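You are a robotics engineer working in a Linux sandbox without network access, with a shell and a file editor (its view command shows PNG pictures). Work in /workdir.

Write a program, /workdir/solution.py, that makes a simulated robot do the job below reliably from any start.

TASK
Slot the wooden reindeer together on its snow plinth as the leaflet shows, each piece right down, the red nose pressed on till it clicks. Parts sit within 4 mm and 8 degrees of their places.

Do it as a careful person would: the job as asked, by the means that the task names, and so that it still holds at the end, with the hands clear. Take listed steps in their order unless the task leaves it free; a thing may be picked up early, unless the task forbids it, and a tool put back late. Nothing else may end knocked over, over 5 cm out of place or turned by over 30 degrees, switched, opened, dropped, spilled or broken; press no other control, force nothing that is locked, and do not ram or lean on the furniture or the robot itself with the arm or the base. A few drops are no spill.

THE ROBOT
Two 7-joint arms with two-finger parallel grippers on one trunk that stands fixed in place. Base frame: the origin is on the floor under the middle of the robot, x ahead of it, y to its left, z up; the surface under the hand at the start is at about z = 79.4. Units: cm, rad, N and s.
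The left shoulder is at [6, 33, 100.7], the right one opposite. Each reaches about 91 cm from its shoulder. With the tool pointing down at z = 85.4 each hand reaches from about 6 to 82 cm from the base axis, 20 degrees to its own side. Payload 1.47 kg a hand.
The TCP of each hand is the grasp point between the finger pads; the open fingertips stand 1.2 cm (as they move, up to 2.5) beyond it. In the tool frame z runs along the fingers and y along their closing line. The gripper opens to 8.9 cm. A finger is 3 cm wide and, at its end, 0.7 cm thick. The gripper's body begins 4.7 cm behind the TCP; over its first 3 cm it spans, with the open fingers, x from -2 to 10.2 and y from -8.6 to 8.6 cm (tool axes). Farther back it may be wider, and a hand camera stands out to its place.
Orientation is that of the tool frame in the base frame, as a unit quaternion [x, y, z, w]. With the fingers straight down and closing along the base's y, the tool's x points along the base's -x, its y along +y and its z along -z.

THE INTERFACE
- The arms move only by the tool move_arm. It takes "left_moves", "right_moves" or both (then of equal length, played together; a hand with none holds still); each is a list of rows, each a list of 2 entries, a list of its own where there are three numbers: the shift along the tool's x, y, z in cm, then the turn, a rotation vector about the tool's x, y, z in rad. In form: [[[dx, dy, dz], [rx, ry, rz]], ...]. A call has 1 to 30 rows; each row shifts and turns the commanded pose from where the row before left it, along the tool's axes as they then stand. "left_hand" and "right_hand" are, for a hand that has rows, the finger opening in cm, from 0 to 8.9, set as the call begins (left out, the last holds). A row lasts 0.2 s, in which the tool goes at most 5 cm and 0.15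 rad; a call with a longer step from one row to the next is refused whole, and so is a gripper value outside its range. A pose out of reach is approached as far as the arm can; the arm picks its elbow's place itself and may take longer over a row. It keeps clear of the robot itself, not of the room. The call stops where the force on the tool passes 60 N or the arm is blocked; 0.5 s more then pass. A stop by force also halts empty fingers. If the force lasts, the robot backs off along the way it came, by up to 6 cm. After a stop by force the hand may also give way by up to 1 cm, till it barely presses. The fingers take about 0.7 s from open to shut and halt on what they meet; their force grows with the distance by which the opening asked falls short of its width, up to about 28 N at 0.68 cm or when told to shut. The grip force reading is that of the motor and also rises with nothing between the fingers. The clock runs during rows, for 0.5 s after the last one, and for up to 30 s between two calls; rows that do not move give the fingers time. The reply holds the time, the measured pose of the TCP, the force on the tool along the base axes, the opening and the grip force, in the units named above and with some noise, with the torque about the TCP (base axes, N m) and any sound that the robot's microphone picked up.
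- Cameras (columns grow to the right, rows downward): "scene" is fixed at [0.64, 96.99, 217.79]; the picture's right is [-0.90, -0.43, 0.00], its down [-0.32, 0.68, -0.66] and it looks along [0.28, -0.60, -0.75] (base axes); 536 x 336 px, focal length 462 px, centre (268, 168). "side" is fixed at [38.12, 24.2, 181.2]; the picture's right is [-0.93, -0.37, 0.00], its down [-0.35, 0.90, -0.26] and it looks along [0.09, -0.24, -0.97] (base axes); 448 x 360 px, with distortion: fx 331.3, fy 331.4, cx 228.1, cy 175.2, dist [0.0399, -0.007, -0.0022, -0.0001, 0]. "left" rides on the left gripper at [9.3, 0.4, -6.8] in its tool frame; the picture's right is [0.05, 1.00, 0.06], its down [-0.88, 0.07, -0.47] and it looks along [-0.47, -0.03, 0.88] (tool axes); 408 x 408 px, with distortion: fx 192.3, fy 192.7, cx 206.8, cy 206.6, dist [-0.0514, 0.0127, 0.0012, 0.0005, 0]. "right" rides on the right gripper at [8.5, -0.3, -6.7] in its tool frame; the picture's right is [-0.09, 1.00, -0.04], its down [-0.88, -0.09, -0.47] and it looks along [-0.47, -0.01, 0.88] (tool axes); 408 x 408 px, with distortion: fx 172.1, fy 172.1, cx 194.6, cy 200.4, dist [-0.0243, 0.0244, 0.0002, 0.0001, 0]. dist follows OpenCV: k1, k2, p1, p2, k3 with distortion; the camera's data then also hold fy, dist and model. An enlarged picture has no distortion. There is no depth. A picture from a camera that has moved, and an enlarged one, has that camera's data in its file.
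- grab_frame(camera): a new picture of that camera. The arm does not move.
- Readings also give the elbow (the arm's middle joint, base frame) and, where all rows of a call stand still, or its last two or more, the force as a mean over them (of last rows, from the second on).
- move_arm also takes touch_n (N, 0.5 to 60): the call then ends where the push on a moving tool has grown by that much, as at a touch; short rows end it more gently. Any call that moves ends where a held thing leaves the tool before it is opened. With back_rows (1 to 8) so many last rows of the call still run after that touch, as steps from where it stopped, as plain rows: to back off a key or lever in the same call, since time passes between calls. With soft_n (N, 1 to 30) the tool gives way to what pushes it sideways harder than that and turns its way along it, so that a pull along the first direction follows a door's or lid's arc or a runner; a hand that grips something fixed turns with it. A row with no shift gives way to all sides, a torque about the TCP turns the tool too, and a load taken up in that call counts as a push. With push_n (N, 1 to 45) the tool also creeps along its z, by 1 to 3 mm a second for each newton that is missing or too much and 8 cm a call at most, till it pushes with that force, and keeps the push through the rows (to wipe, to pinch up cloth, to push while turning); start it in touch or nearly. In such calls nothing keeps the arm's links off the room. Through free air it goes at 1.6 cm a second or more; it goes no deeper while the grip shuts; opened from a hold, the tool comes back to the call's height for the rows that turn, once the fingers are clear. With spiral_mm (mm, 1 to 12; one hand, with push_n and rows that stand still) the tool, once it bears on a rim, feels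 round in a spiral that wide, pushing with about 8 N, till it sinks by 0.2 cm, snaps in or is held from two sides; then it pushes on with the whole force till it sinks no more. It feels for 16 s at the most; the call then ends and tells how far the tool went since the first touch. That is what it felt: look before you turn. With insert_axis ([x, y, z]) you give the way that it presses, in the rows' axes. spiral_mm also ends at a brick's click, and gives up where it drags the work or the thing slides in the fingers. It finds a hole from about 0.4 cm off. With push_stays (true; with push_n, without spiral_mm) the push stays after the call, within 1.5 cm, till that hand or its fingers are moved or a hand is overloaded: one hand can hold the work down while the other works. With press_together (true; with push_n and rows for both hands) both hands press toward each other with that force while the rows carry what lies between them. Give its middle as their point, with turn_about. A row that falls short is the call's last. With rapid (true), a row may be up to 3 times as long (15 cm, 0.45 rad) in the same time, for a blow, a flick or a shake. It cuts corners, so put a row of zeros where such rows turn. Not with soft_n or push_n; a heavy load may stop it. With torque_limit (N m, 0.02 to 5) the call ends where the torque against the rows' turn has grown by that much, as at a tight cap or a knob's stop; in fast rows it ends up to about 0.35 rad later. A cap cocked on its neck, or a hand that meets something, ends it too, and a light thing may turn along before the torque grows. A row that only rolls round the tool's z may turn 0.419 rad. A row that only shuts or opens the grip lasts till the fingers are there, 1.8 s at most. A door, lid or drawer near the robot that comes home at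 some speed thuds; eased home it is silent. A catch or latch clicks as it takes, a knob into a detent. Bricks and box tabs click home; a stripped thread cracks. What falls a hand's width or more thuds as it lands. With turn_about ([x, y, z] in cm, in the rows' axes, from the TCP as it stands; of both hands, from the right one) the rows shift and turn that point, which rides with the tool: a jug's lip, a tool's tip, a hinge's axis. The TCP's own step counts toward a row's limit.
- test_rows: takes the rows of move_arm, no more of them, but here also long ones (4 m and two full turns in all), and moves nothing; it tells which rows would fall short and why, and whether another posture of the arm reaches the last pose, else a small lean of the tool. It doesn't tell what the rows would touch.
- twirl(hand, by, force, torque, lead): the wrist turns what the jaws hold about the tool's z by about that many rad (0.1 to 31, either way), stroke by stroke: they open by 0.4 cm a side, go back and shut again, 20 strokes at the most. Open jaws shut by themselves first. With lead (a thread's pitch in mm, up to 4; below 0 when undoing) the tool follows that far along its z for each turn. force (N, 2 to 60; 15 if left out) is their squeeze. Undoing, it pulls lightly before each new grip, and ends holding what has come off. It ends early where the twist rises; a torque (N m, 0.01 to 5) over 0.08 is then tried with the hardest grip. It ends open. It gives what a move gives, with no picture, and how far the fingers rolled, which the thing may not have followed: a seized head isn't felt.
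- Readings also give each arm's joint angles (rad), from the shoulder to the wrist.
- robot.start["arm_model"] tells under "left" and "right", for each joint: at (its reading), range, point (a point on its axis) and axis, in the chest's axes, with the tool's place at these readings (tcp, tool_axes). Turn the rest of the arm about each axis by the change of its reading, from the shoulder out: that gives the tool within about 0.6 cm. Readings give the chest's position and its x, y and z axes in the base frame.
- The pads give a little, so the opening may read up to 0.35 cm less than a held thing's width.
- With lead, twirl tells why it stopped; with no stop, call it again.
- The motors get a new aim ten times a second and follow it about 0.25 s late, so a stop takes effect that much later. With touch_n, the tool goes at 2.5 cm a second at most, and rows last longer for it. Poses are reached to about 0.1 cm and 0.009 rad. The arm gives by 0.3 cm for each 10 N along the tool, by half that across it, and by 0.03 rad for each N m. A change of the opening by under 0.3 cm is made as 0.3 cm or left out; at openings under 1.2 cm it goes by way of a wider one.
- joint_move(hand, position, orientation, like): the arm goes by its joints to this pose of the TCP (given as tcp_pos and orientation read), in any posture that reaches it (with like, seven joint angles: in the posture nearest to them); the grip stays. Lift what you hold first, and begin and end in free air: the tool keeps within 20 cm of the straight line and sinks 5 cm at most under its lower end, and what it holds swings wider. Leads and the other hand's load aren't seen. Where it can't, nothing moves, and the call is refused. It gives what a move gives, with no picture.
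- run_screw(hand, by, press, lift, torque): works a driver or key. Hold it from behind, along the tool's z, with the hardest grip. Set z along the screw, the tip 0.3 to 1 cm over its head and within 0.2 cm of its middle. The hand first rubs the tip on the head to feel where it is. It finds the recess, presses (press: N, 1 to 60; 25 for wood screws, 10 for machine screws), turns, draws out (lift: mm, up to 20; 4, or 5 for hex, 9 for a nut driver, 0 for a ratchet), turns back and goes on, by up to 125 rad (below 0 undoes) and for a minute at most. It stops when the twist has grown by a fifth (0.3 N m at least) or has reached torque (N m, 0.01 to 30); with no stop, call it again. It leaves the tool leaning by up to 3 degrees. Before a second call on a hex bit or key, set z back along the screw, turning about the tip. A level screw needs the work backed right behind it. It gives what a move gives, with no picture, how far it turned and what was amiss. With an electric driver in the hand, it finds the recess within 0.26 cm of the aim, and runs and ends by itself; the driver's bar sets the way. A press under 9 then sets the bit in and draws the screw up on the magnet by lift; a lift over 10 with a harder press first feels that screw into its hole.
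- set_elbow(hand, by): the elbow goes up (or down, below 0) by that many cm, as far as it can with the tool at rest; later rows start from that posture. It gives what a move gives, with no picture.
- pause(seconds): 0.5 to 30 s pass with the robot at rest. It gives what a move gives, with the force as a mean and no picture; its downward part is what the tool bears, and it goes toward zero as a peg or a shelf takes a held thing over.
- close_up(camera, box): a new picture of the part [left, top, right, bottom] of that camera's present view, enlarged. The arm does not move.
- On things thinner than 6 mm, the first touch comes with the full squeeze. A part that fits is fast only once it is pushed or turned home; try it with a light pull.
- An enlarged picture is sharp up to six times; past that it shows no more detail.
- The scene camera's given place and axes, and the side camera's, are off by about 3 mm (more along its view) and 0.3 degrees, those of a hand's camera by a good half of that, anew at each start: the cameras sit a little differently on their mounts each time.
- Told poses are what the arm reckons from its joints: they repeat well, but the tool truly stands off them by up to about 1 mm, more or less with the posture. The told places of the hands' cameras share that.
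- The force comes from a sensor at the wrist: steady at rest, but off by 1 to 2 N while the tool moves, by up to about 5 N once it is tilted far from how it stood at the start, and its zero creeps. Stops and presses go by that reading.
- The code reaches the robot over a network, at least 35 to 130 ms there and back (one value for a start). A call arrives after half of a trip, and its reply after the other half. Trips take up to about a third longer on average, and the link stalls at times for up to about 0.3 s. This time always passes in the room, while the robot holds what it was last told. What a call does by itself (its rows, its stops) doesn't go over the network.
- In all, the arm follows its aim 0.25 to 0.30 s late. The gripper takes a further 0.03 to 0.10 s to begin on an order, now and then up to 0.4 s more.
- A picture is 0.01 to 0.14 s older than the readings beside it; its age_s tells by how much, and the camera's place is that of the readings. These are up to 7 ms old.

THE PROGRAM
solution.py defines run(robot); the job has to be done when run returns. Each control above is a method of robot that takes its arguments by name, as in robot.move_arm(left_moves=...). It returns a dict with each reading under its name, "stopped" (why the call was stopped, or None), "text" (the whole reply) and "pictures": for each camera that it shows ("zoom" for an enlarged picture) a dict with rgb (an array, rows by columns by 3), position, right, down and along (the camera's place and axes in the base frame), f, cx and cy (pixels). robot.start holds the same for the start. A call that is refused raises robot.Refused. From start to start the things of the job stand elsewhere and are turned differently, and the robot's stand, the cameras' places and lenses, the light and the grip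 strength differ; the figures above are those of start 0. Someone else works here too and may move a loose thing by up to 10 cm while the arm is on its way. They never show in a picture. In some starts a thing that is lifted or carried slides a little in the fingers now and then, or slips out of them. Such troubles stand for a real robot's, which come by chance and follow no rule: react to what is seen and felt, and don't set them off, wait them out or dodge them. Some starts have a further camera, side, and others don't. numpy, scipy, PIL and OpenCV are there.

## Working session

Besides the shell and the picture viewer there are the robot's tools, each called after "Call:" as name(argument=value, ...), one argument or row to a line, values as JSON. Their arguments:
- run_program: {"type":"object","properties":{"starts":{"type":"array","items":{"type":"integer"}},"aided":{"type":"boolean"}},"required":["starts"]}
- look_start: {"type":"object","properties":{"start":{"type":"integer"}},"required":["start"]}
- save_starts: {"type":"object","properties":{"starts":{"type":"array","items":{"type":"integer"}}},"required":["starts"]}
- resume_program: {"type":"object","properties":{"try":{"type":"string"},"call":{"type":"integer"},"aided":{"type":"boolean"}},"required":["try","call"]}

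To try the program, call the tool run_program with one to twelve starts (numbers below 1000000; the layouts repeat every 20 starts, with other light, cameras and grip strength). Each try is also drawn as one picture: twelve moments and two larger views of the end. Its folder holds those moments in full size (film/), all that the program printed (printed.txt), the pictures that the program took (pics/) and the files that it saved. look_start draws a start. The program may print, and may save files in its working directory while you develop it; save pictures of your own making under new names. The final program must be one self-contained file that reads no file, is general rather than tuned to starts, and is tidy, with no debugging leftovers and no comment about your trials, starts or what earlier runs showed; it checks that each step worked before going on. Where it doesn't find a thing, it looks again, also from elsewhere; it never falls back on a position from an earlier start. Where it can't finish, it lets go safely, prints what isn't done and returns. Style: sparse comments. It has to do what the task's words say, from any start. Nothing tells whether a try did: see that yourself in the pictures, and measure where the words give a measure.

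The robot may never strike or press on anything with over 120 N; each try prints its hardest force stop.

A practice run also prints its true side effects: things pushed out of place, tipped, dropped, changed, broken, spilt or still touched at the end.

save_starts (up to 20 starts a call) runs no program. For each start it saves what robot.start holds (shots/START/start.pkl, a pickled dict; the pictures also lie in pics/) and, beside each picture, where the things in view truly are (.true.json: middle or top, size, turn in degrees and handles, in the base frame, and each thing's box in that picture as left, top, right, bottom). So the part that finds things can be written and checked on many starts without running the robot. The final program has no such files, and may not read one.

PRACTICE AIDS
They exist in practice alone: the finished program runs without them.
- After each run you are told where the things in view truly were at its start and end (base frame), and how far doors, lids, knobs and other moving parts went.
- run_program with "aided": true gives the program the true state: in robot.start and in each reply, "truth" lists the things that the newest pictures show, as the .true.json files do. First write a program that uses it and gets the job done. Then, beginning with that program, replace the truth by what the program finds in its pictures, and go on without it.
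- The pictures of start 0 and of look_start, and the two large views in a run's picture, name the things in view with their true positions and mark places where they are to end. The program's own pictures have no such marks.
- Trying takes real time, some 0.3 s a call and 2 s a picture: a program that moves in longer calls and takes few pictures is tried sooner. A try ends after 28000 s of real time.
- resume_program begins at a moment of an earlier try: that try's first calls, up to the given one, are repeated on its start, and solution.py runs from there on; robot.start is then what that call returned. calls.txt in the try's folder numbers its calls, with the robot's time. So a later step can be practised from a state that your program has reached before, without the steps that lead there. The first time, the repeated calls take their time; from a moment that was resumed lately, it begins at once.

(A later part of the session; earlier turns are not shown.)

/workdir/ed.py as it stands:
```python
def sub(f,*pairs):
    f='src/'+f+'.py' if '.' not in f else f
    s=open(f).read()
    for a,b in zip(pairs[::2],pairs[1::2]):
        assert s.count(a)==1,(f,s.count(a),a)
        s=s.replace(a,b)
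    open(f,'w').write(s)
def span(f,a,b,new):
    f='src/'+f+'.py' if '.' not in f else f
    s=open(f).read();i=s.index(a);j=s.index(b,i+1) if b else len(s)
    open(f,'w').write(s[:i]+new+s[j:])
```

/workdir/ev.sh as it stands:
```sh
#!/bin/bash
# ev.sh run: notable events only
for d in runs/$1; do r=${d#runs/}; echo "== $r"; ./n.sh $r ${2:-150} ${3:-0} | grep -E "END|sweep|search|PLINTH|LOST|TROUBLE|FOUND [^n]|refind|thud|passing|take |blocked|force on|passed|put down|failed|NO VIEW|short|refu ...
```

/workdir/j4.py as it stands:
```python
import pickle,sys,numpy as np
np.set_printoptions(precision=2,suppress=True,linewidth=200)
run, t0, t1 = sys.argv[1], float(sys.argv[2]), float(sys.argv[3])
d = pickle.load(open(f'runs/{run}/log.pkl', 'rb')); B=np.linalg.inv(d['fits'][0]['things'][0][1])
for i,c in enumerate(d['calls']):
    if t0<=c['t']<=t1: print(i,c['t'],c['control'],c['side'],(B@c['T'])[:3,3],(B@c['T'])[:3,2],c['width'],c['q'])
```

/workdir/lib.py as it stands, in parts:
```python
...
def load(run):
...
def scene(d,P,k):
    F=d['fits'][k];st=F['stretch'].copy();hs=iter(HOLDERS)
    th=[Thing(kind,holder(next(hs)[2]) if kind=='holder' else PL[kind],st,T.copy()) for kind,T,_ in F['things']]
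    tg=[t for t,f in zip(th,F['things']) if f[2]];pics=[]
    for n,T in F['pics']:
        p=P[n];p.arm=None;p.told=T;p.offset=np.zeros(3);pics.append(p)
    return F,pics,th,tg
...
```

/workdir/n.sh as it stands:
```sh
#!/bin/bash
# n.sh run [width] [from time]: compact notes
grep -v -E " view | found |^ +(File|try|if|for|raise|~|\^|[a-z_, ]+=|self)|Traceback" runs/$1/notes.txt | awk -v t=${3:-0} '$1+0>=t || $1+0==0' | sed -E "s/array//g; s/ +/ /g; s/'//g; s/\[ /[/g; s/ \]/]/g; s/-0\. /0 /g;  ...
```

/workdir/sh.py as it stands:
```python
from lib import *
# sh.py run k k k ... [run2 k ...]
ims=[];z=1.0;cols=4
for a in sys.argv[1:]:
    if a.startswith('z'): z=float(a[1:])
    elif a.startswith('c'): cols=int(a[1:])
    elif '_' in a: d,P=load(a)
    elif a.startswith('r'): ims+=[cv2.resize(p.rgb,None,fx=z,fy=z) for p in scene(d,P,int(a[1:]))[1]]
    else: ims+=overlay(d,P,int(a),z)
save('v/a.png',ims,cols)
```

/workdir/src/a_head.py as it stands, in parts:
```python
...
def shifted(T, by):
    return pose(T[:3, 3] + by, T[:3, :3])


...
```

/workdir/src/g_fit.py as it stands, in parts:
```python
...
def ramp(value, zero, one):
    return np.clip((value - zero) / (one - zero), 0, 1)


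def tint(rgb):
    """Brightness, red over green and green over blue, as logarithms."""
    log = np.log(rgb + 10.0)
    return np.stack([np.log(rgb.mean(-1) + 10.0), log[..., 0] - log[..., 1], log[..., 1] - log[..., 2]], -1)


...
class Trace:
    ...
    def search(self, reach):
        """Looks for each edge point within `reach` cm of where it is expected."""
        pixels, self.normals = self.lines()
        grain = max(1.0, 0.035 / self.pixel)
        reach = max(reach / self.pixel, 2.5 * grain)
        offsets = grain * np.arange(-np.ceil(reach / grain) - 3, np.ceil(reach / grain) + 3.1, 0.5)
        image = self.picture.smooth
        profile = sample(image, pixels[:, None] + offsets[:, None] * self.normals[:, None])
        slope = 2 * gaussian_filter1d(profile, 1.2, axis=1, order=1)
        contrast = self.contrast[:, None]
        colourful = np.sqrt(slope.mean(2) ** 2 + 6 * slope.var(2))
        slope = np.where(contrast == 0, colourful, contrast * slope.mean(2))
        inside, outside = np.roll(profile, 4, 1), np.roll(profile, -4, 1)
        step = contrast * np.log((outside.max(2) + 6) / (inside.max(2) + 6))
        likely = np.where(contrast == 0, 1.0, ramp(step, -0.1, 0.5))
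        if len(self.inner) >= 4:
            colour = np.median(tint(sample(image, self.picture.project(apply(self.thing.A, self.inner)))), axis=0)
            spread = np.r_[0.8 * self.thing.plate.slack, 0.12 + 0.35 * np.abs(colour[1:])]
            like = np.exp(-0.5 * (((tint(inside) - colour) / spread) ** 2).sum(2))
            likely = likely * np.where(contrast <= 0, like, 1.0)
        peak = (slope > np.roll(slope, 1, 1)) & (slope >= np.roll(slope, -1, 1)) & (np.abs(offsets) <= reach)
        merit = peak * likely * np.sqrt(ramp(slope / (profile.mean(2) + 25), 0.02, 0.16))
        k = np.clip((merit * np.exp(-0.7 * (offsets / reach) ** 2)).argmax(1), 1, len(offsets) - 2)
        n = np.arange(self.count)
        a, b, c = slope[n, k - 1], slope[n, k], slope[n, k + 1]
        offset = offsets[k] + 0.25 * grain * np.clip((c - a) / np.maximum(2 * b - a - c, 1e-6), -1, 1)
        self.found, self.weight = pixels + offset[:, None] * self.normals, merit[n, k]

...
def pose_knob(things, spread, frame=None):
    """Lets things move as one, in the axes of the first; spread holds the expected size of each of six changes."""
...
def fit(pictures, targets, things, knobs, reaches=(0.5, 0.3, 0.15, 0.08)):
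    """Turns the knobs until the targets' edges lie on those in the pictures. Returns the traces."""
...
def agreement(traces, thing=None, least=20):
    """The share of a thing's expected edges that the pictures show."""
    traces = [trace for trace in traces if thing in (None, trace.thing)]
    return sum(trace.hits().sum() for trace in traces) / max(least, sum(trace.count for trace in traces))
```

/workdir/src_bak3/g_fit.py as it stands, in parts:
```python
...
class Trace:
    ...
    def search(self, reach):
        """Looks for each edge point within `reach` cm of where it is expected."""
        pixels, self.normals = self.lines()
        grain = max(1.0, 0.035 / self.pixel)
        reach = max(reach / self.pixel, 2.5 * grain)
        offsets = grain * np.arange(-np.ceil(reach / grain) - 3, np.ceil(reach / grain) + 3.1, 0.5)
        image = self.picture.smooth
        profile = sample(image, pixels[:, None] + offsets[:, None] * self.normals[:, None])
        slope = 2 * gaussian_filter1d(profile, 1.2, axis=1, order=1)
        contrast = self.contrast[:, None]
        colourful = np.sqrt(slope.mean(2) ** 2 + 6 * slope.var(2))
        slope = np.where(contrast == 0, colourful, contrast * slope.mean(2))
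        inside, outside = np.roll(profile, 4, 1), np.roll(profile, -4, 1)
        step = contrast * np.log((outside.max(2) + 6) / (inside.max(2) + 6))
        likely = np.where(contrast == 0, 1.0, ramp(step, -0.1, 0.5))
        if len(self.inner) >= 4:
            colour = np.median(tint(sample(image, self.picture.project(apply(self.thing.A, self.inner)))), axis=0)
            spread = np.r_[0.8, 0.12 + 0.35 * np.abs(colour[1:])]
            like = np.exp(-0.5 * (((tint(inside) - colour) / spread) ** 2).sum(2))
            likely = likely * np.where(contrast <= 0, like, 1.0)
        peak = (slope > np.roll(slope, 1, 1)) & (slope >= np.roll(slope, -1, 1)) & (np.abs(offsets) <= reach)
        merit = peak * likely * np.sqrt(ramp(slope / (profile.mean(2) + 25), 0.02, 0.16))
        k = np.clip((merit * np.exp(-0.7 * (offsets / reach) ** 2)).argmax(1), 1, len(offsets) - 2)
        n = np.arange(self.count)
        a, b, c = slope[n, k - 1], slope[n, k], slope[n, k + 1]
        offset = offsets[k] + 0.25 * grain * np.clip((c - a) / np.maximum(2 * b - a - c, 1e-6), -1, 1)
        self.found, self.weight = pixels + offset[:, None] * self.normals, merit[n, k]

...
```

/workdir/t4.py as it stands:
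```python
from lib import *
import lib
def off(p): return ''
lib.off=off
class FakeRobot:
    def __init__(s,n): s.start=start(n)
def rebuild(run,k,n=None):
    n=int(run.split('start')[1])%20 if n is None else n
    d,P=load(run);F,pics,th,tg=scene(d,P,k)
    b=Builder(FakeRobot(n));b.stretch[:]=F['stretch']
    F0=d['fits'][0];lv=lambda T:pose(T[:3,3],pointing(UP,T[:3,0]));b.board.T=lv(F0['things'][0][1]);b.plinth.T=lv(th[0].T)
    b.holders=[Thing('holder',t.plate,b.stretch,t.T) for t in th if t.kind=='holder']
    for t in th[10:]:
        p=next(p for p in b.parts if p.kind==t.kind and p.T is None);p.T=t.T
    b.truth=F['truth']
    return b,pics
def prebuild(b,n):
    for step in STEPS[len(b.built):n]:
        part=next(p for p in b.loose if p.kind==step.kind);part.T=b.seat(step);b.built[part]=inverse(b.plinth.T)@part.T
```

```bash
cd /workdir && ./ev.sh '039_start*' 120 | grep -v -E "NO VIEW|END"
```

```text
== 039_start128
 494.4 ! left move_arm [-.2 .1 .5] heard: thud | row 5 left hand: the held thing left the tool; the commanded pose is no
 494.4 LOST saddle slipped out of the fingers [-15.27 -8.26 20.31]
 494.4 TROUBLE the saddle slipped out of the fingers
 523.6 search saddle [-27.07 -3.07 -20.15 3.85] #95 cpu 66 s 561 MB
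 552.0 FOUND saddle .87 [-44.02 -15.72 2.38] y [-.2 .98 -.01] z [-.02 0 1.] true [.08 -.16 .06] 0
 552.0 search saddle [-36 -14 -16 9] #99 cpu 72 s 561 MB
 586.1 ! left move_arm [-.3 -.5 .2] heard: thud | row 6 left hand: the held thing left the tool; the commanded pose is n
 586.1 LOST saddle slipped out of the fingers [-31.65 -11.4 20.15]
 586.1 TROUBLE the saddle slipped out of the fingers
== 039_start130
== 039_start131
== 039_start132
 127.0 travel failed right [-2.01 1.38 2.7 2.4 -.52 1.78 -2.78] [-2.34 .63 2.31 2.68 -2.56 -.28 -1.09]
== 039_start133
 451.4 sweep left -4.27 [-.05 1.1 1.61 1.01 -1.17 1.84 -2.03] [.15 .7 .74 1.06 -.45 1.53 -2.26]
== 039_start134
 202.1 roll None None
 218.1 put down nose [. . 1.] [-. -. -1.]
 254.8 roll left [50.21 7.3 82.31]
 388.0 search rib [-14 14 -22 8] #49 cpu 33 s 431 MB
== 039_start135
 241.7 piece nose #33 .55 [. 0 . 0 0 .] 5 [34 .59 6 .1] true [-.02 .08 -.09] 0
 250.8 piece nose #35 .54 [0 0 0 0 0 -.] 13 [34 .56] true [-.06 .08 -.1] 0
 261.1 piece nose #37 .58 [.24 -.12 -.17 0 . .] 11 [35 .46 20 .8] true [-.1  -.16 -.26] 0
 296.1 PLINTH MOVED 109 right move_arm [-.1 .4 .]
 318.9 PLINTH MOVED 126 right move_arm [-.2 .5 .]
 403.8 PLINTH MOVED 147 right move_arm [-.1 .6 .]
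 407.5 TROUBLE the nose did not go in
 407.5 put down nose None
 410.6 ! right move_arm [.3 -.1 1.5] heard: thud
 442.4 search nose [.05 24.05 -13.54 10.46] #100 cpu 125 s 468 MB
 461.0 roll None None
 471.3 put down nose [. . 1.] [. . -1.]
 498.1 roll left [42.76 .3 77.23]
 563.9 piece nose #112 .57 [.17 -.08 -.16 0 0 -.] 4 [34 .59 6 .15] true [.27 -.88 -1.04] 0
 576.0 ! right move_arm [-.6 .6 .3] heard: thud
 578.0 piece nose #114 .42 [. 0 . 0 0 -.] 22 [41 .41 33 .42] true [3.01 .64 18.7] 145
 589.4 piece nose #116 .47 [. 0 . 0 0 -.] 25 [41 .37 39 .59] true [3.01 .64 18.7] 145
 606.8 piece nose #118 .32 [. 0 . 0 0 -.] 15 [48 .23 39 .44] true [3.01 .64 18.7] 145
 616.8 piece nose #120 .36 [. 0 . 0 0 -.] 15 [48 .21 39 .54] true [3.01 .64 18.7] 145
 616.8 LOST nose is not in its place [11.29 -1.39 19.62]
 616.8 TROUBLE the nose is not in its place
 645.9 search nose [-.68 23.32 -13.4 10.6] #133 cpu 178 s 558 MB
 659.7 roll None None
 672.8 put down nose [.15 -.01 .99] [.15 -.01 -.99]
 699.5 roll right [45. -.92 77.21]
 732.1 roll None None
 745.7 put down nose [. -. 1.] [-. . -1.]
 767.9 roll left [46.13 2.88 77.23]
 853.8 ! right move_arm [-.3 .4 -.3] heard: thud
 855.8 piece nose #148 .33 [. 0 . 0 0 -.] 62 [48 .33 38 .32] true [3.36 2.07 19.05] 0
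 867.3 piece nose #150 .46 [. 0 . 0 0 -.] 59 [43 .35 39 .59] true [3.36 2.07 19.05] 0
 883.8 piece nose #152 .37 [. 0 . 0 0 -.] 19 [48 .31 39 .44] true [3.36 2.07 19.05] 0
 893.5 piece nose #154 .4 [. 0 . 0 0 -.] 104 [44 .5 39 .28] true [3.36 2.07 19.05] 0
 893.5 LOST nose is not in its place [11.26 -1.45 19.86]
 893.5 TROUBLE the nose is not in its place
 919.1 search nose [-.71 23.29 -13.45 10.55] #167 cpu 228 s 660 MB
 934.0 roll None None
 950.0 put down nose [-. . 1.] [.29 -.04 -.96]
 984.3 roll left [44.62 3.32 77.09]
1014.9 roll left [42.7 2.88 77.14]
1037.2 roll left [43.3 .83 77.16]
1063.4 roll left [45.35 1.19 77.16]
1086.6 roll right [44.41 2.79 77.13]
1119.2 roll left [43.01 1.65 77.14]
1130.3 ! left move_arm [.3 .1 1.7] stops so far: 1 the hardest at 60 N | row 15 left hand: the force on the tool passed 
1141.8 roll left [44.37 .08 77.15]
1155.6 TROUBLE the nose would not stand on its hole
1172.4 search nose [-16.36 7.64 -26.39 -2.39] #190 cpu 237 s 746 MB
1188.9 roll right [46.91 -.45 77.14]
1213.4 roll left [46.98 1.63 77.12]
1245.6 roll left [45.19 1.51 77.15]
1270.4 roll right [45.79 -.47 77.16]
1302.6 roll left [47.7 .26 77.16]
1332.5 roll None None
1343.5 put down nose [. . 1.] [. . -1.]
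1362.6 roll right [43.35 -.14 77.08]
1398.1 roll right [44.76 -1.56 77.18]
1411.1 TROUBLE the nose would not stand on its hole
1436.1 search nose [-14.57 9.43 -26.01 -2.01] #213 cpu 244 s 832 MB
1446.8 roll right [46.86 -1.51 77.11]
1471.1 roll left [47.03 .61 77.14]
1507.2 roll left [44.99 .26 77.2]
1532.2 roll right [45.47 -1.7 77.17]
1564.1 roll right [47.43 -1.08 77.15]
1589.3 roll None None
1598.8 put down nose [-. -. 1.] [. . -1.]
1623.7 roll right [43.49 -.14 77.11]
1660.5 roll right [45.02 -1.37 77.18]
1673.8 TROUBLE the nose would not stand on its hole
1698.5 search nose [-14.57 9.43 -25.87 -1.87] #236 cpu 250 s 919 MB
1709.2 roll right [47.28 -1.48 77.19]
1734.3 roll left [47.25 .68 77.16]
1770.1 roll left [45.28 .39 77.21]
1795.0 roll right [45.97 -1.65 77.22]
1828.4 roll None None
1845.6 put down nose [. . 1.] [. . -1.]
1874.7 roll right [43.76 2.86 77.1]
1912.2 roll left [42.3 1.65 77.17]
1935.7 roll left [43.76 .14 77.16]
1948.8 TROUBLE the nose would not stand on its hole
1965.6 search nose [-16.33 7.67 -27.1 -3.1] #259 cpu 256 s 1005 MB
1984.1 roll right [46.05 -.2 77.13]
2006.9 roll left [45.94 1.96 77.22]
2039.8 roll left [43.97 1.55 77.17]
2061.6 roll right [44.43 -.58 77.2]
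2092.7 roll left [46.35 .14 77.13]
2125.9 roll right [45.82 2.08 77.16]
2158.5 roll left [44.3 1.01 77.18]
2181.2 roll right [45.73 -.66 77.17]
2198.3 TROUBLE the nose would not stand on its hole
== 039_start136
 99.5 LOST legs slipped out of the fingers [-19.79 5.86 20.77]
 99.5 TROUBLE the legs slipped out of the fingers
 110.6 FOUND legs .93 [-21. 5.06 6.25] y [-.97 .24 .] z [. 0 1.] true [0  .08 -.03] 0
 110.6 search legs [-31. -7. -6.38 14.] #12 cpu 28 s 465 MB
== 039_start138
 410.2 ! left move_arm [-.3 .2 .1] heard: thud | row 29 left hand: the held thing left the tool; the commanded pose is n
 410.2 LOST rib slipped out of the fingers [-11.26 -.89 18.05]
 410.2 TROUBLE the rib slipped out of the fingers
 428.1 FOUND rib .94 [-6.42 -6.63 1.12] y [-.12 -.31 .94] z [.32 .89 .33] true [.04 .13 -.04] 71
 428.1 search rib [-24.02 -.02 -12.95 11.05] #60 cpu 53 s 412 MB
 428.1 passing 3.28 3
 470.0 take left tip [. 0 4.4] [. 0 -1.] [-2.46 -11.66 15.68] [-.05 .85 -.53]
== 039_start139
 421.1 ! left move_arm [-.3 .4 -.1] heard: thud | row 12 left hand: the held thing left the tool; the commanded pose is 
 421.1 LOST rib slipped out of the fingers [-22.33 -5.12 19.05]
 421.1 TROUBLE the rib slipped out of the fingers
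 440.1 FOUND rib .94 [-28.63 .93 .18] y [.01 -.04 1.] z [.82 -.57 -.03] true [.  .02 .03] 90
 440.1 search rib [-35.32 -11.32 -17.35 6.65] #66 cpu 54 s 446 MB
 440.1 passing 2.86 1
 471.7 take right tip [-2. 0 2.26] [. 0 -1.] [-3.67 -11.25 19.45] [-.08 -.7 -.71]
== 039_start140
 411.3 sweep left -3.19 [.01 1.1 1.6 .97 -1.18 1.86 -2.23] [.2 .71 .73 1.03 -.45 1.55 -2.47]
== 039_start143
 102.6 ! left move_arm [.1 -.2 .1] heard: thud | row 12 left hand: the held thing left the tool; the commanded pose is n
 102.6 LOST legs slipped out of the fingers [4.96 .01 18.18]
 110.7 piece legs #4 .16 [. 0 0 . 0 -.] 0 [123 .28 272 .11] true [1.45 5.18 4.25] 106
 131.0 piece legs #6 .15 [. 0 0 . 0 -.] 0 [117 .32 273 .08] true [1.45 5.18 4.25] 106
 153.5 piece legs #8 .2 [. 0 0 . 0 -.] 128 [132 .3 288 .16] true [1.45 5.18 4.25] 106
 176.8 piece legs #10 .18 [. 0 0 . 0 -.] 0 [110 .33 139 .06] true [1.45 5.18 4.25] 106
 176.8 LOST legs is not in its place [4.94 0 5.91]
 176.8 TROUBLE the legs is not in its place
 203.8 FOUND legs .85 [10.23 -.73 1.59] y [.26 -.09 .96] z [.95 -.16 -.27] true [.05 .02 -.06] 106
 203.8 search legs [-6.79 17.21 -12. 12.] #20 cpu 84 s 404 MB
 290.8 TROUBLE the front legs did not go in
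 290.8 put down legs [-. . 1.] [. -. -1.]
 309.6 FOUND legs .97 [-3.7 -11.76 5.31] y [-1. -.03 -.] z [0 0 1.] true [.06 -.07 .15] 0
 309.6 search legs [-15.89 8.11 -24.52 -.52] #64 cpu 90 s 404 MB
 340.0 passing 2.05 1
 376.3 take left tip [. 0 7.17] [. 0 -1.] [-1.77 -11.88 10.54] [-.05 .85 -.53]
 472.1 roll None None
 480.9 put down nose [. . 1.] [. . -1.]
 505.4 roll left [46. 3.86 74.32]
 532.2 roll left [43.83 4.37 74.49]
 556.1 roll None None
 566.7 put down nose [-. -. 1.] [. . -1.]
 585.9 roll right [44.74 3.55 74.48]
 696.5 search rib [-14 14 -22 8] #115 cpu 104 s 504 MB
 895.2 travel failed right [-1.88 -.55 1.73 1.38 -2.6 -1.65 1.62] [.15 .71 .73 1.25 -.46 1.35 -2.16]
 895.2 TROUBLE the right hand did not get to where it was needed
 895.2 put down tail [. -. 1.] [. . -1.]
 948.4 FOUND tail .94 [-3.73 -11.65 2.51] y [-.02 1. -.01] z [. .01 1.] true [-.03 -.06 .16] 0
 948.4 search tail [-15.96 8.04 -24.45 -.45] #154 cpu 137 s 604 MB
```

```bash
cd /workdir && cat /sys/fs/cgroup/memory.max /sys/fs/cgroup/memory.peak /sys/fs/cgroup/memory.events 2>/dev/null | tr '\n' ' '; echo; tail -2 runs/039_start128/notes.txt | cut -c1-120; cat runs/039_start128/printed.txt; ls -l --time-style=full-iso runs/039_start128 | cut -c20-; ./n.sh 039_start135 150 195 | grep -v -E "support|touch" | head -22; python3 sh.py 039_start135 r29 33 37 z0.8 c4
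```

```text
 612.2 confirm ears #109 0.0 [] [ 0.  0.  0. -0. -0. -0.]
 612.2 confirm tail #110 0.0 [] [ 0.  0.  0. -0.  0.  0.]

agent    8949 1970-01-01 00:00:00.000000000 +0000 calls.txt
agent    4096 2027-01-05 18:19:48.917760102 +0000 film
agent 1613695 1970-01-01 00:00:00.000000000 +0000 film.png
agent   23933 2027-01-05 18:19:31.421759463 +0000 notes.txt
agent   12288 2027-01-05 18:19:31.384830216 +0000 pics
agent       0 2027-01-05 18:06:19.518532185 +0000 printed.txt
agent  118723 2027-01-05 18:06:19.212940653 +0000 solution.py
 200.4 down [.13 .01 .01] [-.13 -.01 .01 -.28 0 .08]
 203.6 piece body #28 .89 [.15 .01 .01 .27 .11 -.18] 0 [242 .91 455 .88] true [-.01 .01 .04] 0
 203.6 SEATED body .02 .01 .1
 214.9 FOUND nose .98 [15.6 -8.5 .86] y [0 1. .] z [. 0 1.] true [-.09 -.02 .04] 0
 214.9 hole .0 -8.31 [.67 -.73 .1] 95.77 true [-.09 -.02 .04] 0 #29
 214.9 crowded left
 227.7 pick nose right ball .0 tip [. 0 .24] [.26 .97 .] [. 0 -1.] z [. 0 -1.]
 232.7 confirm nose #30 1.0 [48] [.05 .03 .02 0 . -.]
 236.1 grip 1.96 1.99 [-.1 .3 .7] [.07 .06 -.01]
 237.5 confirm plinth #31 .99 [330] [-.04 .02 .01 .18 .01 .16]
 241.7 piece nose #33 .55 [. 0 . 0 0 .] 5 [34 .59 6 .1] true [-.02 .08 -.09] 0
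 250.8 piece nose #35 .54 [0 0 0 0 0 -.] 13 [34 .56] true [-.06 .08 -.1] 0
 250.8 crowded left
 261.1 piece nose #37 .58 [.24 -.12 -.17 0 . .] 11 [35 .46 20 .8] true [-.1  -.16 -.26] 0
 269.2 piece nose #39 .78 [-.53 -.98 .56 0 0 .] 62 [21 .62 15 .75] true [-1.17 .08 .39] 0
 273.6 piece nose #41 .71 [-.16 -.33 .35 0 0 .] 0 [22 .64 12 .55] true [-1.56 .11 .65] 0
 281.4 piece nose #43 .82 [-.61 -.11 1.14 0 0 -.] 41 [25 .84 14 .55] true [-1.78 .64 1.85] 0
 288.4 down [.07 .95 .] [.03 .07 .95 .06 -.18 .07]
 289.8 piece nose #45 .79 [.04 -.01 .04 0 0 .] 0 [25 .76 14 .6] true [-1.81 .62 1.86] 0
 291.8 piece nose #47 .8 [.17 -.06 .08 0 0 .] 10 [19 .75 14 .65] true [-1.75 .5  1.94] 0
 293.7 piece nose #49 .79 [-.02 .04 -.02 0 0 .] 0 [24 .71 14 .65] true [-1.82 .49 1.85] 1
 296.1 PLINTH MOVED 109 right move_arm [-.1 .4 .]
```

View /workdir/v/a.png

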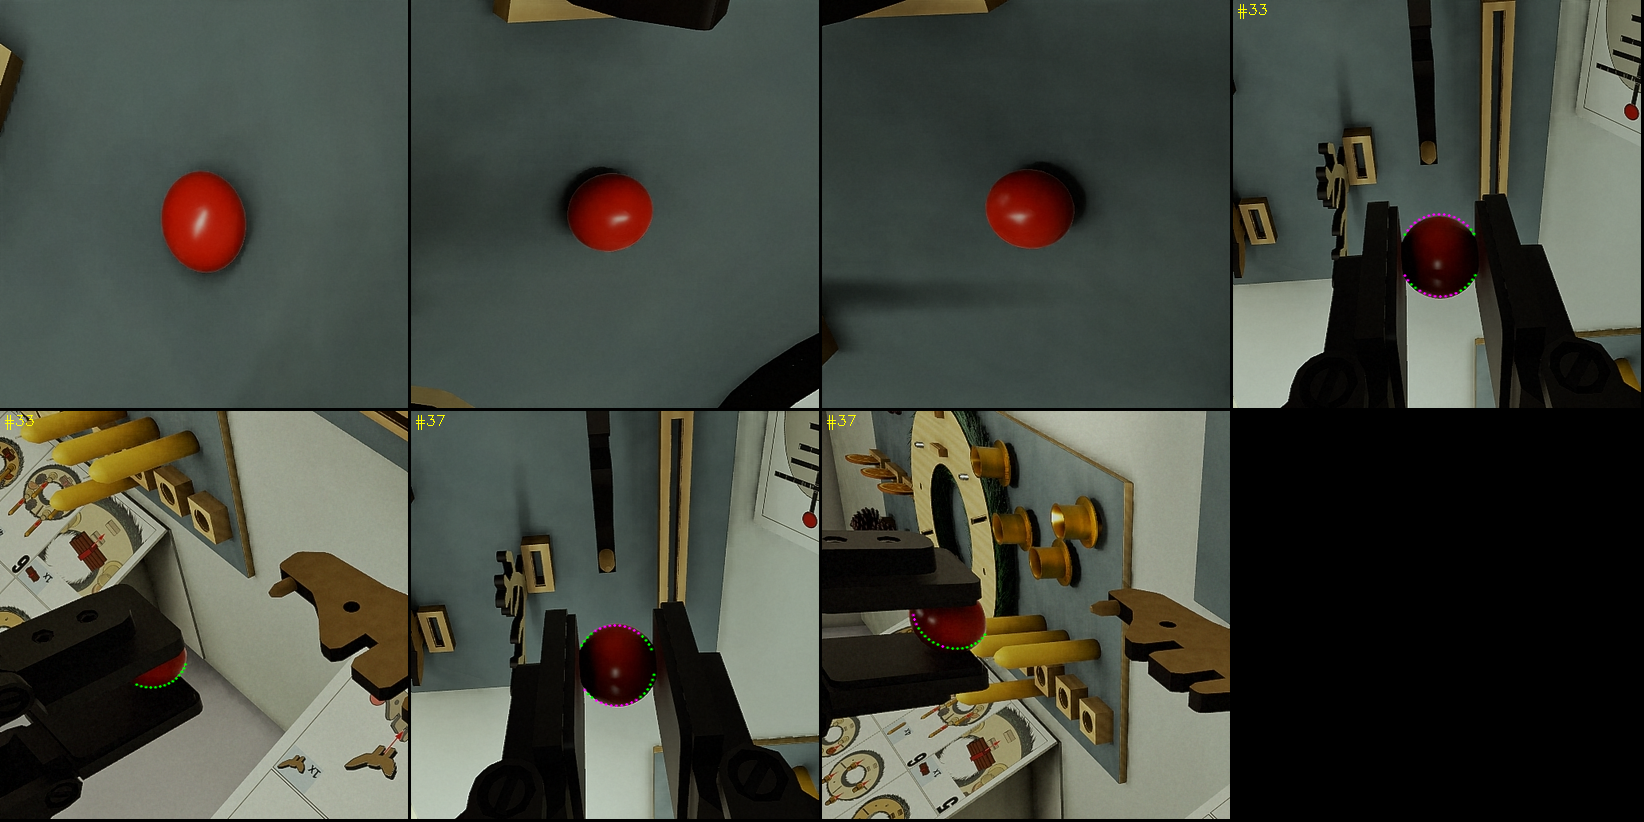

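```bash
cd /workdir && cat > j5.py <<'EOF'
from t4 import *
res = {}
for run in sys.argv[1:]:
    d, P = load(run); out = []
    for k, F in enumerate(d['fits']):
        if F['tag'] not in ('piece', 'confirm', 'hole') or [t[0] for t in F['things'] if t[2]] != ['nose']: continue
        F, pics, th, tg = scene(d, P, k); nose = tg[0]
        c = [t for t in F['truth'] or [] if t['name'] == 'red nose']
        if not c or np.linalg.norm(c[0]['centre'] - nose.middle) > 3 or len(out) > 24: continue
        nose.T = shifted(nose.T, c[0]['centre'] - nose.middle + [0.15, -0.1, 0.1])
        tr = fit(pics, [nose], th, [pose_knob([nose], [.3, .3, .3, 0, 0, 0])], (0.6, 0.4, 0.25, 0.12, 0.07))
        if not tr: continue
        out.append('%s%d:%d/%d' % (F['tag'][0], 100 * agreement(tr, least=35), sum(t.count for t in tr), 100 * np.linalg.norm(nose.middle - c[0]['centre'])))
    print(run[4:], *out)
EOF
R="039_start135 039_start143 039_start130 039_start134 039_start136 038_start128"; python3 j5.py $R; python3 - <<'EOF'
from ed import *
sub('g_fit', """        if len(self.inner) >= 4:
""", """        if self.thing.kind == 'nose':
            likely = ramp(tint(inside)[..., 1] - tint(outside)[..., 1], 0.04, 0.3)
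        elif len(self.inner) >= 4:
""", "np.r_[0.8 * self.thing.plate.slack, 0.12", "np.r_[0.8, 0.12")
EOF
echo; python3 j5.py $R
```

```text
start135 h97:144/9 c100:48/7 p47:48/7 p34:38/24 p51:52/33 p50:57/29 p52:55/37 p50:51/7 p50:50/9 p59:54/7 p50:54/14 p61:54/7 p55:54/14 p62:56/5 p58:53/8 p55:54/8 p57:54/9 p51:54/15 p62:51/3 p58:53/13 p55:54/10 p59:54/11 p54:53/12 p56:51/7 p55:54/8
start143 c100:96/6 h100:144/13 c100:48/17 h100:144/10 h95:144/19 h100:144/22 c97:48/18 h100:144/17 h99:144/9 c100:48/17 p100:49/27 p100:46/9 p100:86/8 p100:86/14 p100:58/12
start130 h100:144/11 c97:48/12 p89:48/11 p97:49/11 p97:86/20 p97:86/14 p100:56/13
start134 h100:144/7 c100:48/29 h100:144/3 h100:144/17 c100:48/12 p89:49/8 p97:48/14 p100:86/12 p98:69/13 p98:57/9
start136 h100:144/13 c100:48/18 p64:45/30 p97:49/11 p100:86/10 p98:79/14 p94:58/8
start128 h100:144/19 c100:48/12 h97:135/12 c78:38/3 h95:144/15 h100:144/19 h100:144/15 c100:48/10 p91:47/8 p87:47/10 p100:86/10 p100:72/11 p100:57/7

start135 h100:144/10 c100:48/7 p95:49/7 p94:35/12 p98:52/12 p98:53/6 p92:52/11 p94:51/7 p90:51/9 p94:54/7 p83:54/14 p96:53/7 p92:54/14 p89:56/5 p92:53/8 p94:54/8 p100:53/9 p94:53/14 p94:52/4 p88:53/13 p94:53/10 p90:54/11 p88:53/12 p94:51/7 p96:54/8
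start143 c100:96/6 h100:144/12 c100:48/22 h100:144/11 h97:144/20 h100:144/22 c100:48/18 h100:144/17 h100:144/10 c100:48/17 p100:49/27 p100:46/9 p100:86/9 p100:86/13 p100:58/12
start130 h100:144/11 c100:48/12 p97:48/11 p100:49/11 p100:86/20 p100:86/13 p100:56/13
start134 h100:144/9 c100:48/27 h100:144/3 h100:144/17 c100:48/12 p95:49/8 p100:48/14 p100:86/11 p100:69/13 p100:57/9
start136 h100:144/13 c100:48/18 p97:49/5 p95:49/11 p100:86/9 p100:79/14 p100:58/9
start128 h100:144/19 c100:48/12 h100:135/13 c100:38/4 h97:144/15 h100:144/19 h100:144/15 c100:48/10 p97:47/8 p100:47/10 p100:86/11 p100:72/12 p100:57/7
```

```bash
cd /workdir && ./n.sh 039_start135 140 767 | grep -v -E "support|touch|SEATED|piece (legs|body)|confirm [^n]|crowded" | awk '$1<856 || ($1>930 && $1<1160)' | head -52; python3 j4.py 039_start135 1119 1132
```

```text
 767.9 FOUND nose .98 [-4.17 -12.45 .95] y [0 1. .] z [. 0 1.] true [.01 .04 .03] 121
 767.9 hole 12.38 -6.64 [.57 .65 .5] 120.14 true [.01 .04 .03] 121 #139
 767.9 roll left [46.13 2.88 77.23]
 786.6 rolled [-.03 -.02 -.13] [.06 .02 -.2] [.6 1.3 3.2] true [-1.29 -1.46 .03] 6
 805.7 FOUND nose 1.0 [-5.83 -11.24 .93] y [0 1. .] z [. 0 1.] true [-.05 -.03 .11] 0
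 805.7 hole .0 -7.71 [.67 -.73 .1] 95.77 true [-.05 -.03 .11] 0 #140
 805.7 NO VIEW left
 805.7 pick nose right ball .0 tip [. 0 .24] [. 1. .] [. 0 -1.] z [. 0 -1.]
 818.2 confirm nose #141 1.0 [48] [.04 .04 .03 0 . -.]
 821.7 grip 1.96 1.99 [-.7 .6 -.1] [.03 .01 -.03]
 834.2 piece nose #144 .63 [.14 .34 -.33 0 0 -.] 10 [33 .64 5 .15] true [.3  -.15 -.47] 1
 842.2 piece nose #146 .63 [0 .02 .01 0 0 -.] 0 [33 .73 5 .0] true [.37 -.16 -.38] 0
 852.6 down [.03 .42 .] [-.01 -.02 .42 .22 -.11 -.2]
 853.8 ! right move_arm [-.3 .4 -.3] heard: thud
 855.8 piece nose #148 .33 [. 0 . 0 0 -.] 62 [48 .33 38 .32] true [3.36 2.07 19.05] 0
 934.0 FOUND nose 1.0 [13.4 -4.87 .85] y [0 1. .] z [. 0 1.] true [-.11 0  .03] 0
 934.0 hole .0 -8.29 [.67 -.73 .1] 95.77 true [-.11 0  .03] 0 #168
 934.0 roll None None
 934.0 pick nose right ball .63 tip [.15 .57 .4] [.97 -.26 .] [.08 .29 -.96] z [.28 -.08 -.96]
 944.6 confirm nose #169 1.0 [48] [-.04 -.01 .01 0 . -.]
 948.7 grip 1.96 1.99 [-.3 .6 1.3] [.02 .02 .04]
 950.0 put down nose [-. . 1.] [.29 -.04 -.96]
 970.8 test left left hand would fall short: row 2 row 2: joint 6 at its end 1 is at the shoulder; short by .3 cm and .052 rad; another post
 984.3 FOUND nose .99 [-4.07 -12.48 .81] y [0 1. .] z [. 0 1.] true [-.03 .03 -.01] 0
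 984.3 hole .0 -7.57 [.67 -.73 .1] 95.77 true [-.03 .03 -.01] 0 #170
 984.3 roll left [44.62 3.32 77.09]
1000.4 rolled [.03 -.02 -.08] [.03 -.05 -.07] [.7 .1 4.3] true [.27 -2.07 -.11] 6
1014.9 FOUND nose 1.0 [-6.11 -12.76 .86] y [0 1. .] z [. 0 1.] true [-.07 .09 .04] 0
1014.9 hole .0 -6.98 [.67 -.73 .1] 95.77 true [-.07 .09 .04] 0 #171
1014.9 roll left [42.7 2.88 77.14]
1025.8 rolled [-.06 -.04 -.17] [.02 -.12 -.11] [.9 0 3.9] true [2.13 .79 -.06] 5
1037.2 FOUND nose 1.0 [-5.37 -14.84 .87] y [0 1. .] z [. 0 1.] true [-.06 .09 .06] 0
1037.2 hole .0 -6.94 [.67 -.73 .1] 95.77 true [-.06 .09 .06] 0 #172
1037.2 roll left [43.3 .83 77.16]
1050.5 rolled [0 -.01 -.15] [-.01 0 -.05] [-.2 1. 4.3] true [-1.16 2.59 -.04] 5
1063.4 FOUND nose .99 [-2.91 -13.72 .88] y [0 1. .] z [. 0 1.] true [.  0  .06] 0
1063.4 hole .0 -6.83 [.67 -.73 .1] 95.77 true [.  0  .06] 0 #173
1063.4 roll left [45.35 1.19 77.16]
1074.5 rolled [. 0 -.18] [-.01 .06 -.14] [. .3 1.7] true [-2.1  -1.  .06] 1
1086.6 FOUND nose 1.0 [-3.94 -11.74 .85] y [0 1. .] z [. 0 1.] true [.01 -.01 .03] 0
1086.6 hole .0 -7.63 [.67 -.73 .1] 95.77 true [.01 -.01 .03] 0 #174
1086.6 roll right [44.41 2.79 77.13]
1102.7 rolled [.01 .11 -.1] [.09 .03 -.1] [-.3 .2 5.1] true [1.21 -1.91 -.07] 3
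1119.2 FOUND nose .99 [-5.78 -12.95 .85] y [0 1. .] z [. 0 1.] true [-.06 .06 .04] 0
1119.2 hole .0 -7.31 [.67 -.73 .1] 95.77 true [-.06 .06 .04] 0 #175
1119.2 roll left [43.01 1.65 77.14]
1130.3 ! left move_arm [.3 .1 1.7] stops so far: 1 the hardest at 60 N | row 15 left hand: the force on the tool passed its limit at 60 N th
1130.3 rolled [-.06 -.07 -.12] [.99 .81 .01] [.3 .1 1.7] true [1.64 1.76 .04] 0
1141.8 FOUND nose .99 [-4. -14.56 .87] y [0 1. .] z [. 0 1.] true [-.01 .02 .05] 0
1141.8 hole .0 -7.17 [.67 -.73 .1] 95.77 true [-.01 .02 .05] 0 #176
1141.8 roll left [44.37 .08 77.15]
1152.8 rolled [.05 -.02 -.18] [.03 -.06 -.09] [. 1. 6.3] true [-2.21 1.92 -.05] 3
421 1119.2 move_arm left [-17.01 -14.58  14.58] [-0.  0. -1.] 8.88 [-1.12  0.81  1.79  2.27 -0.84  1.24 -2.03]
422 1121.8 move_arm left [ -6.69 -11.92  10.91] [ 0.08 -0.08 -0.99] 0.0 [-0.61  0.68  1.36  2.04 -0.66  1.05 -1.29]
423 1123.4 move_arm left [ -6.62 -12.15   5.68] [ 0.08 -0.07 -0.99] 0.0 [-0.54  0.75  1.24  2.09 -0.76  0.94 -1.24]
424 1126.8 move_arm left [ -6.61 -12.13   4.11] [ 0.08 -0.07 -0.99] 0.0 [-0.51  0.77  1.2   2.09 -0.79  0.91 -1.23]
425 1130.3 move_arm left [ -4.27 -14.26   4.24] [-0.04  0.03 -1.  ] 0.0 [-0.35  0.67  1.15  2.11 -0.86  0.93 -1.05]
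```

```bash
cd /workdir && ls && wc -l src/* && cat mk.sh && cat dev.py 2>/dev/null || cat src/dev.py
```

```text
__pycache__
base.py
dev.py
e1.py
e2.py
ed.py
ev.sh
ex.py
j1.py
j2.py
j3.py
j4.py
j5.py
lib.py
mk.sh
mm.py
mont.py
n.sh
noses.pkl
pics
pl.py
raw.py
rect.py
runs
sh.py
shots
solution.py
src
src_bak3
src_bak4
src_bak5
start0
t0.py
t1.py
t10.py
t11.py
t12.py
t13.py
t14.py
t15.py
t16.py
t2.py
t3.py
t4.py
t5.py
t6.py
t7.py
t8.py
t9.py
tab.py
tk.py
util.py
v
x1.py
x2.py
   100 src/a_head.py
   193 src/b_arm.py
    44 src/c_pic.py
    33 src/d_shapes.py
   255 src/e_model.py
    45 src/f_plinth.py
   177 src/g_fit.py
   189 src/h_search.py
   111 src/k_grasp.py
   282 src/m_bench.py
   197 src/n_scout.py
   327 src/o_hand.py
   333 src/p_build.py
  2286 total
#!/bin/bash
# ./mk.sh final -> tidy file; ./mk.sh [extra files] -> with debug lines
cd /workdir
if [ "$1" = final ]; then cat src/a_head.py src/c_pic.py src/b_arm.py $(ls src/[d-z]_*.py) | grep -v '#D$' > solution.py
else cat src/a_head.py src/c_pic.py src/b_arm.py $(ls src/[d-z]_*.py) dev.py "$@" > solution.py; fi
python3 -m py_compile solution.py


import pickle, time, sys, traceback
np.set_printoptions(precision=2, suppress=True, linewidth=250)
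LOG, FITS, CALLS, NOW = [], [], [], dict(t=0, truth=None, b=None)
def note(*a):
    a = [round(float(x), 2) if isinstance(x, (float, np.floating)) else x for x in a]
    with open('notes.txt', 'a') as f: print('%6.1f' % NOW['t'], *a, file=f)
def heard(arm, control, arguments, reply):
    NOW['t'] = reply['time']; NOW['truth'] = reply.get('truth')
    pl = [np.array(t['centre']) for t in NOW['truth'] or [] if t['name'] == 'snow plinth']
    CALLS.append(dict(t=reply['time'], control=control, side=arm.side, q=arm.q, T=arm.T, oq=arm.other.q, force=arm.force, arguments=arguments, plinth=pl and pl[0], width=arm.width))
    if pl:
        if NOW.get('pl') is not None and np.linalg.norm(pl[0] - NOW['pl']) > 0.4: note('   PLINTH MOVED', len(CALLS) - 1, arm.side, control, pl[0] - NOW['pl'])
        NOW['pl'] = pl[0]
    extra = [l for l in reply['text'].split('\n') if not l.startswith(('time', 'left_', 'right_', 'chest', 'left joints', 'right joints'))]
    if reply['stopped'] or any(w in reply['text'].lower() for w in ('click', 'thud', 'sound', 'heard')):
        note('   !', arm.side, control, arm.force, ' | '.join(extra).replace('the force on the tool changed by as much as was asked', 'touch').replace("; the commanded pose now lies on the row's line, as far along as the tool got", '')[:300])
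def usage():
    import resource
    return 'cpu %d s, %d MB' % (time.process_time(), resource.getrusage(resource.RUSAGE_SELF).ru_maxrss // 1024)
def keep(p):
    p.n = len(LOG); LOG.append(p); p.t = NOW['t']; return p
def shot(tag, pictures, targets):
    b = NOW['b']; things = b.things()
    FITS.append(dict(tag=tag, t=NOW['t'], pics=[(p.n, p.T) for p in pictures], things=[(t.kind, t.T.copy(), t in targets) for t in things], stretch=b.stretch.copy(), truth=NOW['truth']))
    return '#%d' % (len(FITS) - 1)
def dump():
    pickle.dump(dict(fits=FITS, calls=CALLS, log=[dict(jpg=cv2.imencode('.png', p.rgb)[1], f=p.f, centre=p.centre, told=p.told, side=p.arm.side, hands=p.hands, tag=p.t) for p in LOG]), open('log.pkl', 'wb'))
def six(A, B):
    D = inverse(A) @ B
    return np.r_[D[:3, 3], np.degrees(rotvec(D))]
NAMES={'legs':'pair of legs','rib':'reindeer rib','saddle':'red saddle','tail':'white tail','ears':'pair of ears','antlers':'pair of antlers','body':'reindeer body','nose':'red nose','plinth':'snow plinth'}
def off(part):
    c = [t for t in NOW['truth'] or [] if t['name'] == NAMES[part.kind]]
    if not c: return ''
    c = min(c, key=lambda t: np.linalg.norm(part.middle - t['centre']))
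    return ('true', part.middle - c['centre'], c['tilt'])
def down(yaw, lean=0.0): return pointing(-UP, heading(yaw)) @ rot([0, -lean, 0])
_run = run
def run(robot):
    try: _run(robot)
    except Exception: note(traceback.format_exc()); print(traceback.format_exc().strip().split('\n')[-1][:100])
    finally: note('END', usage()); dump()
```

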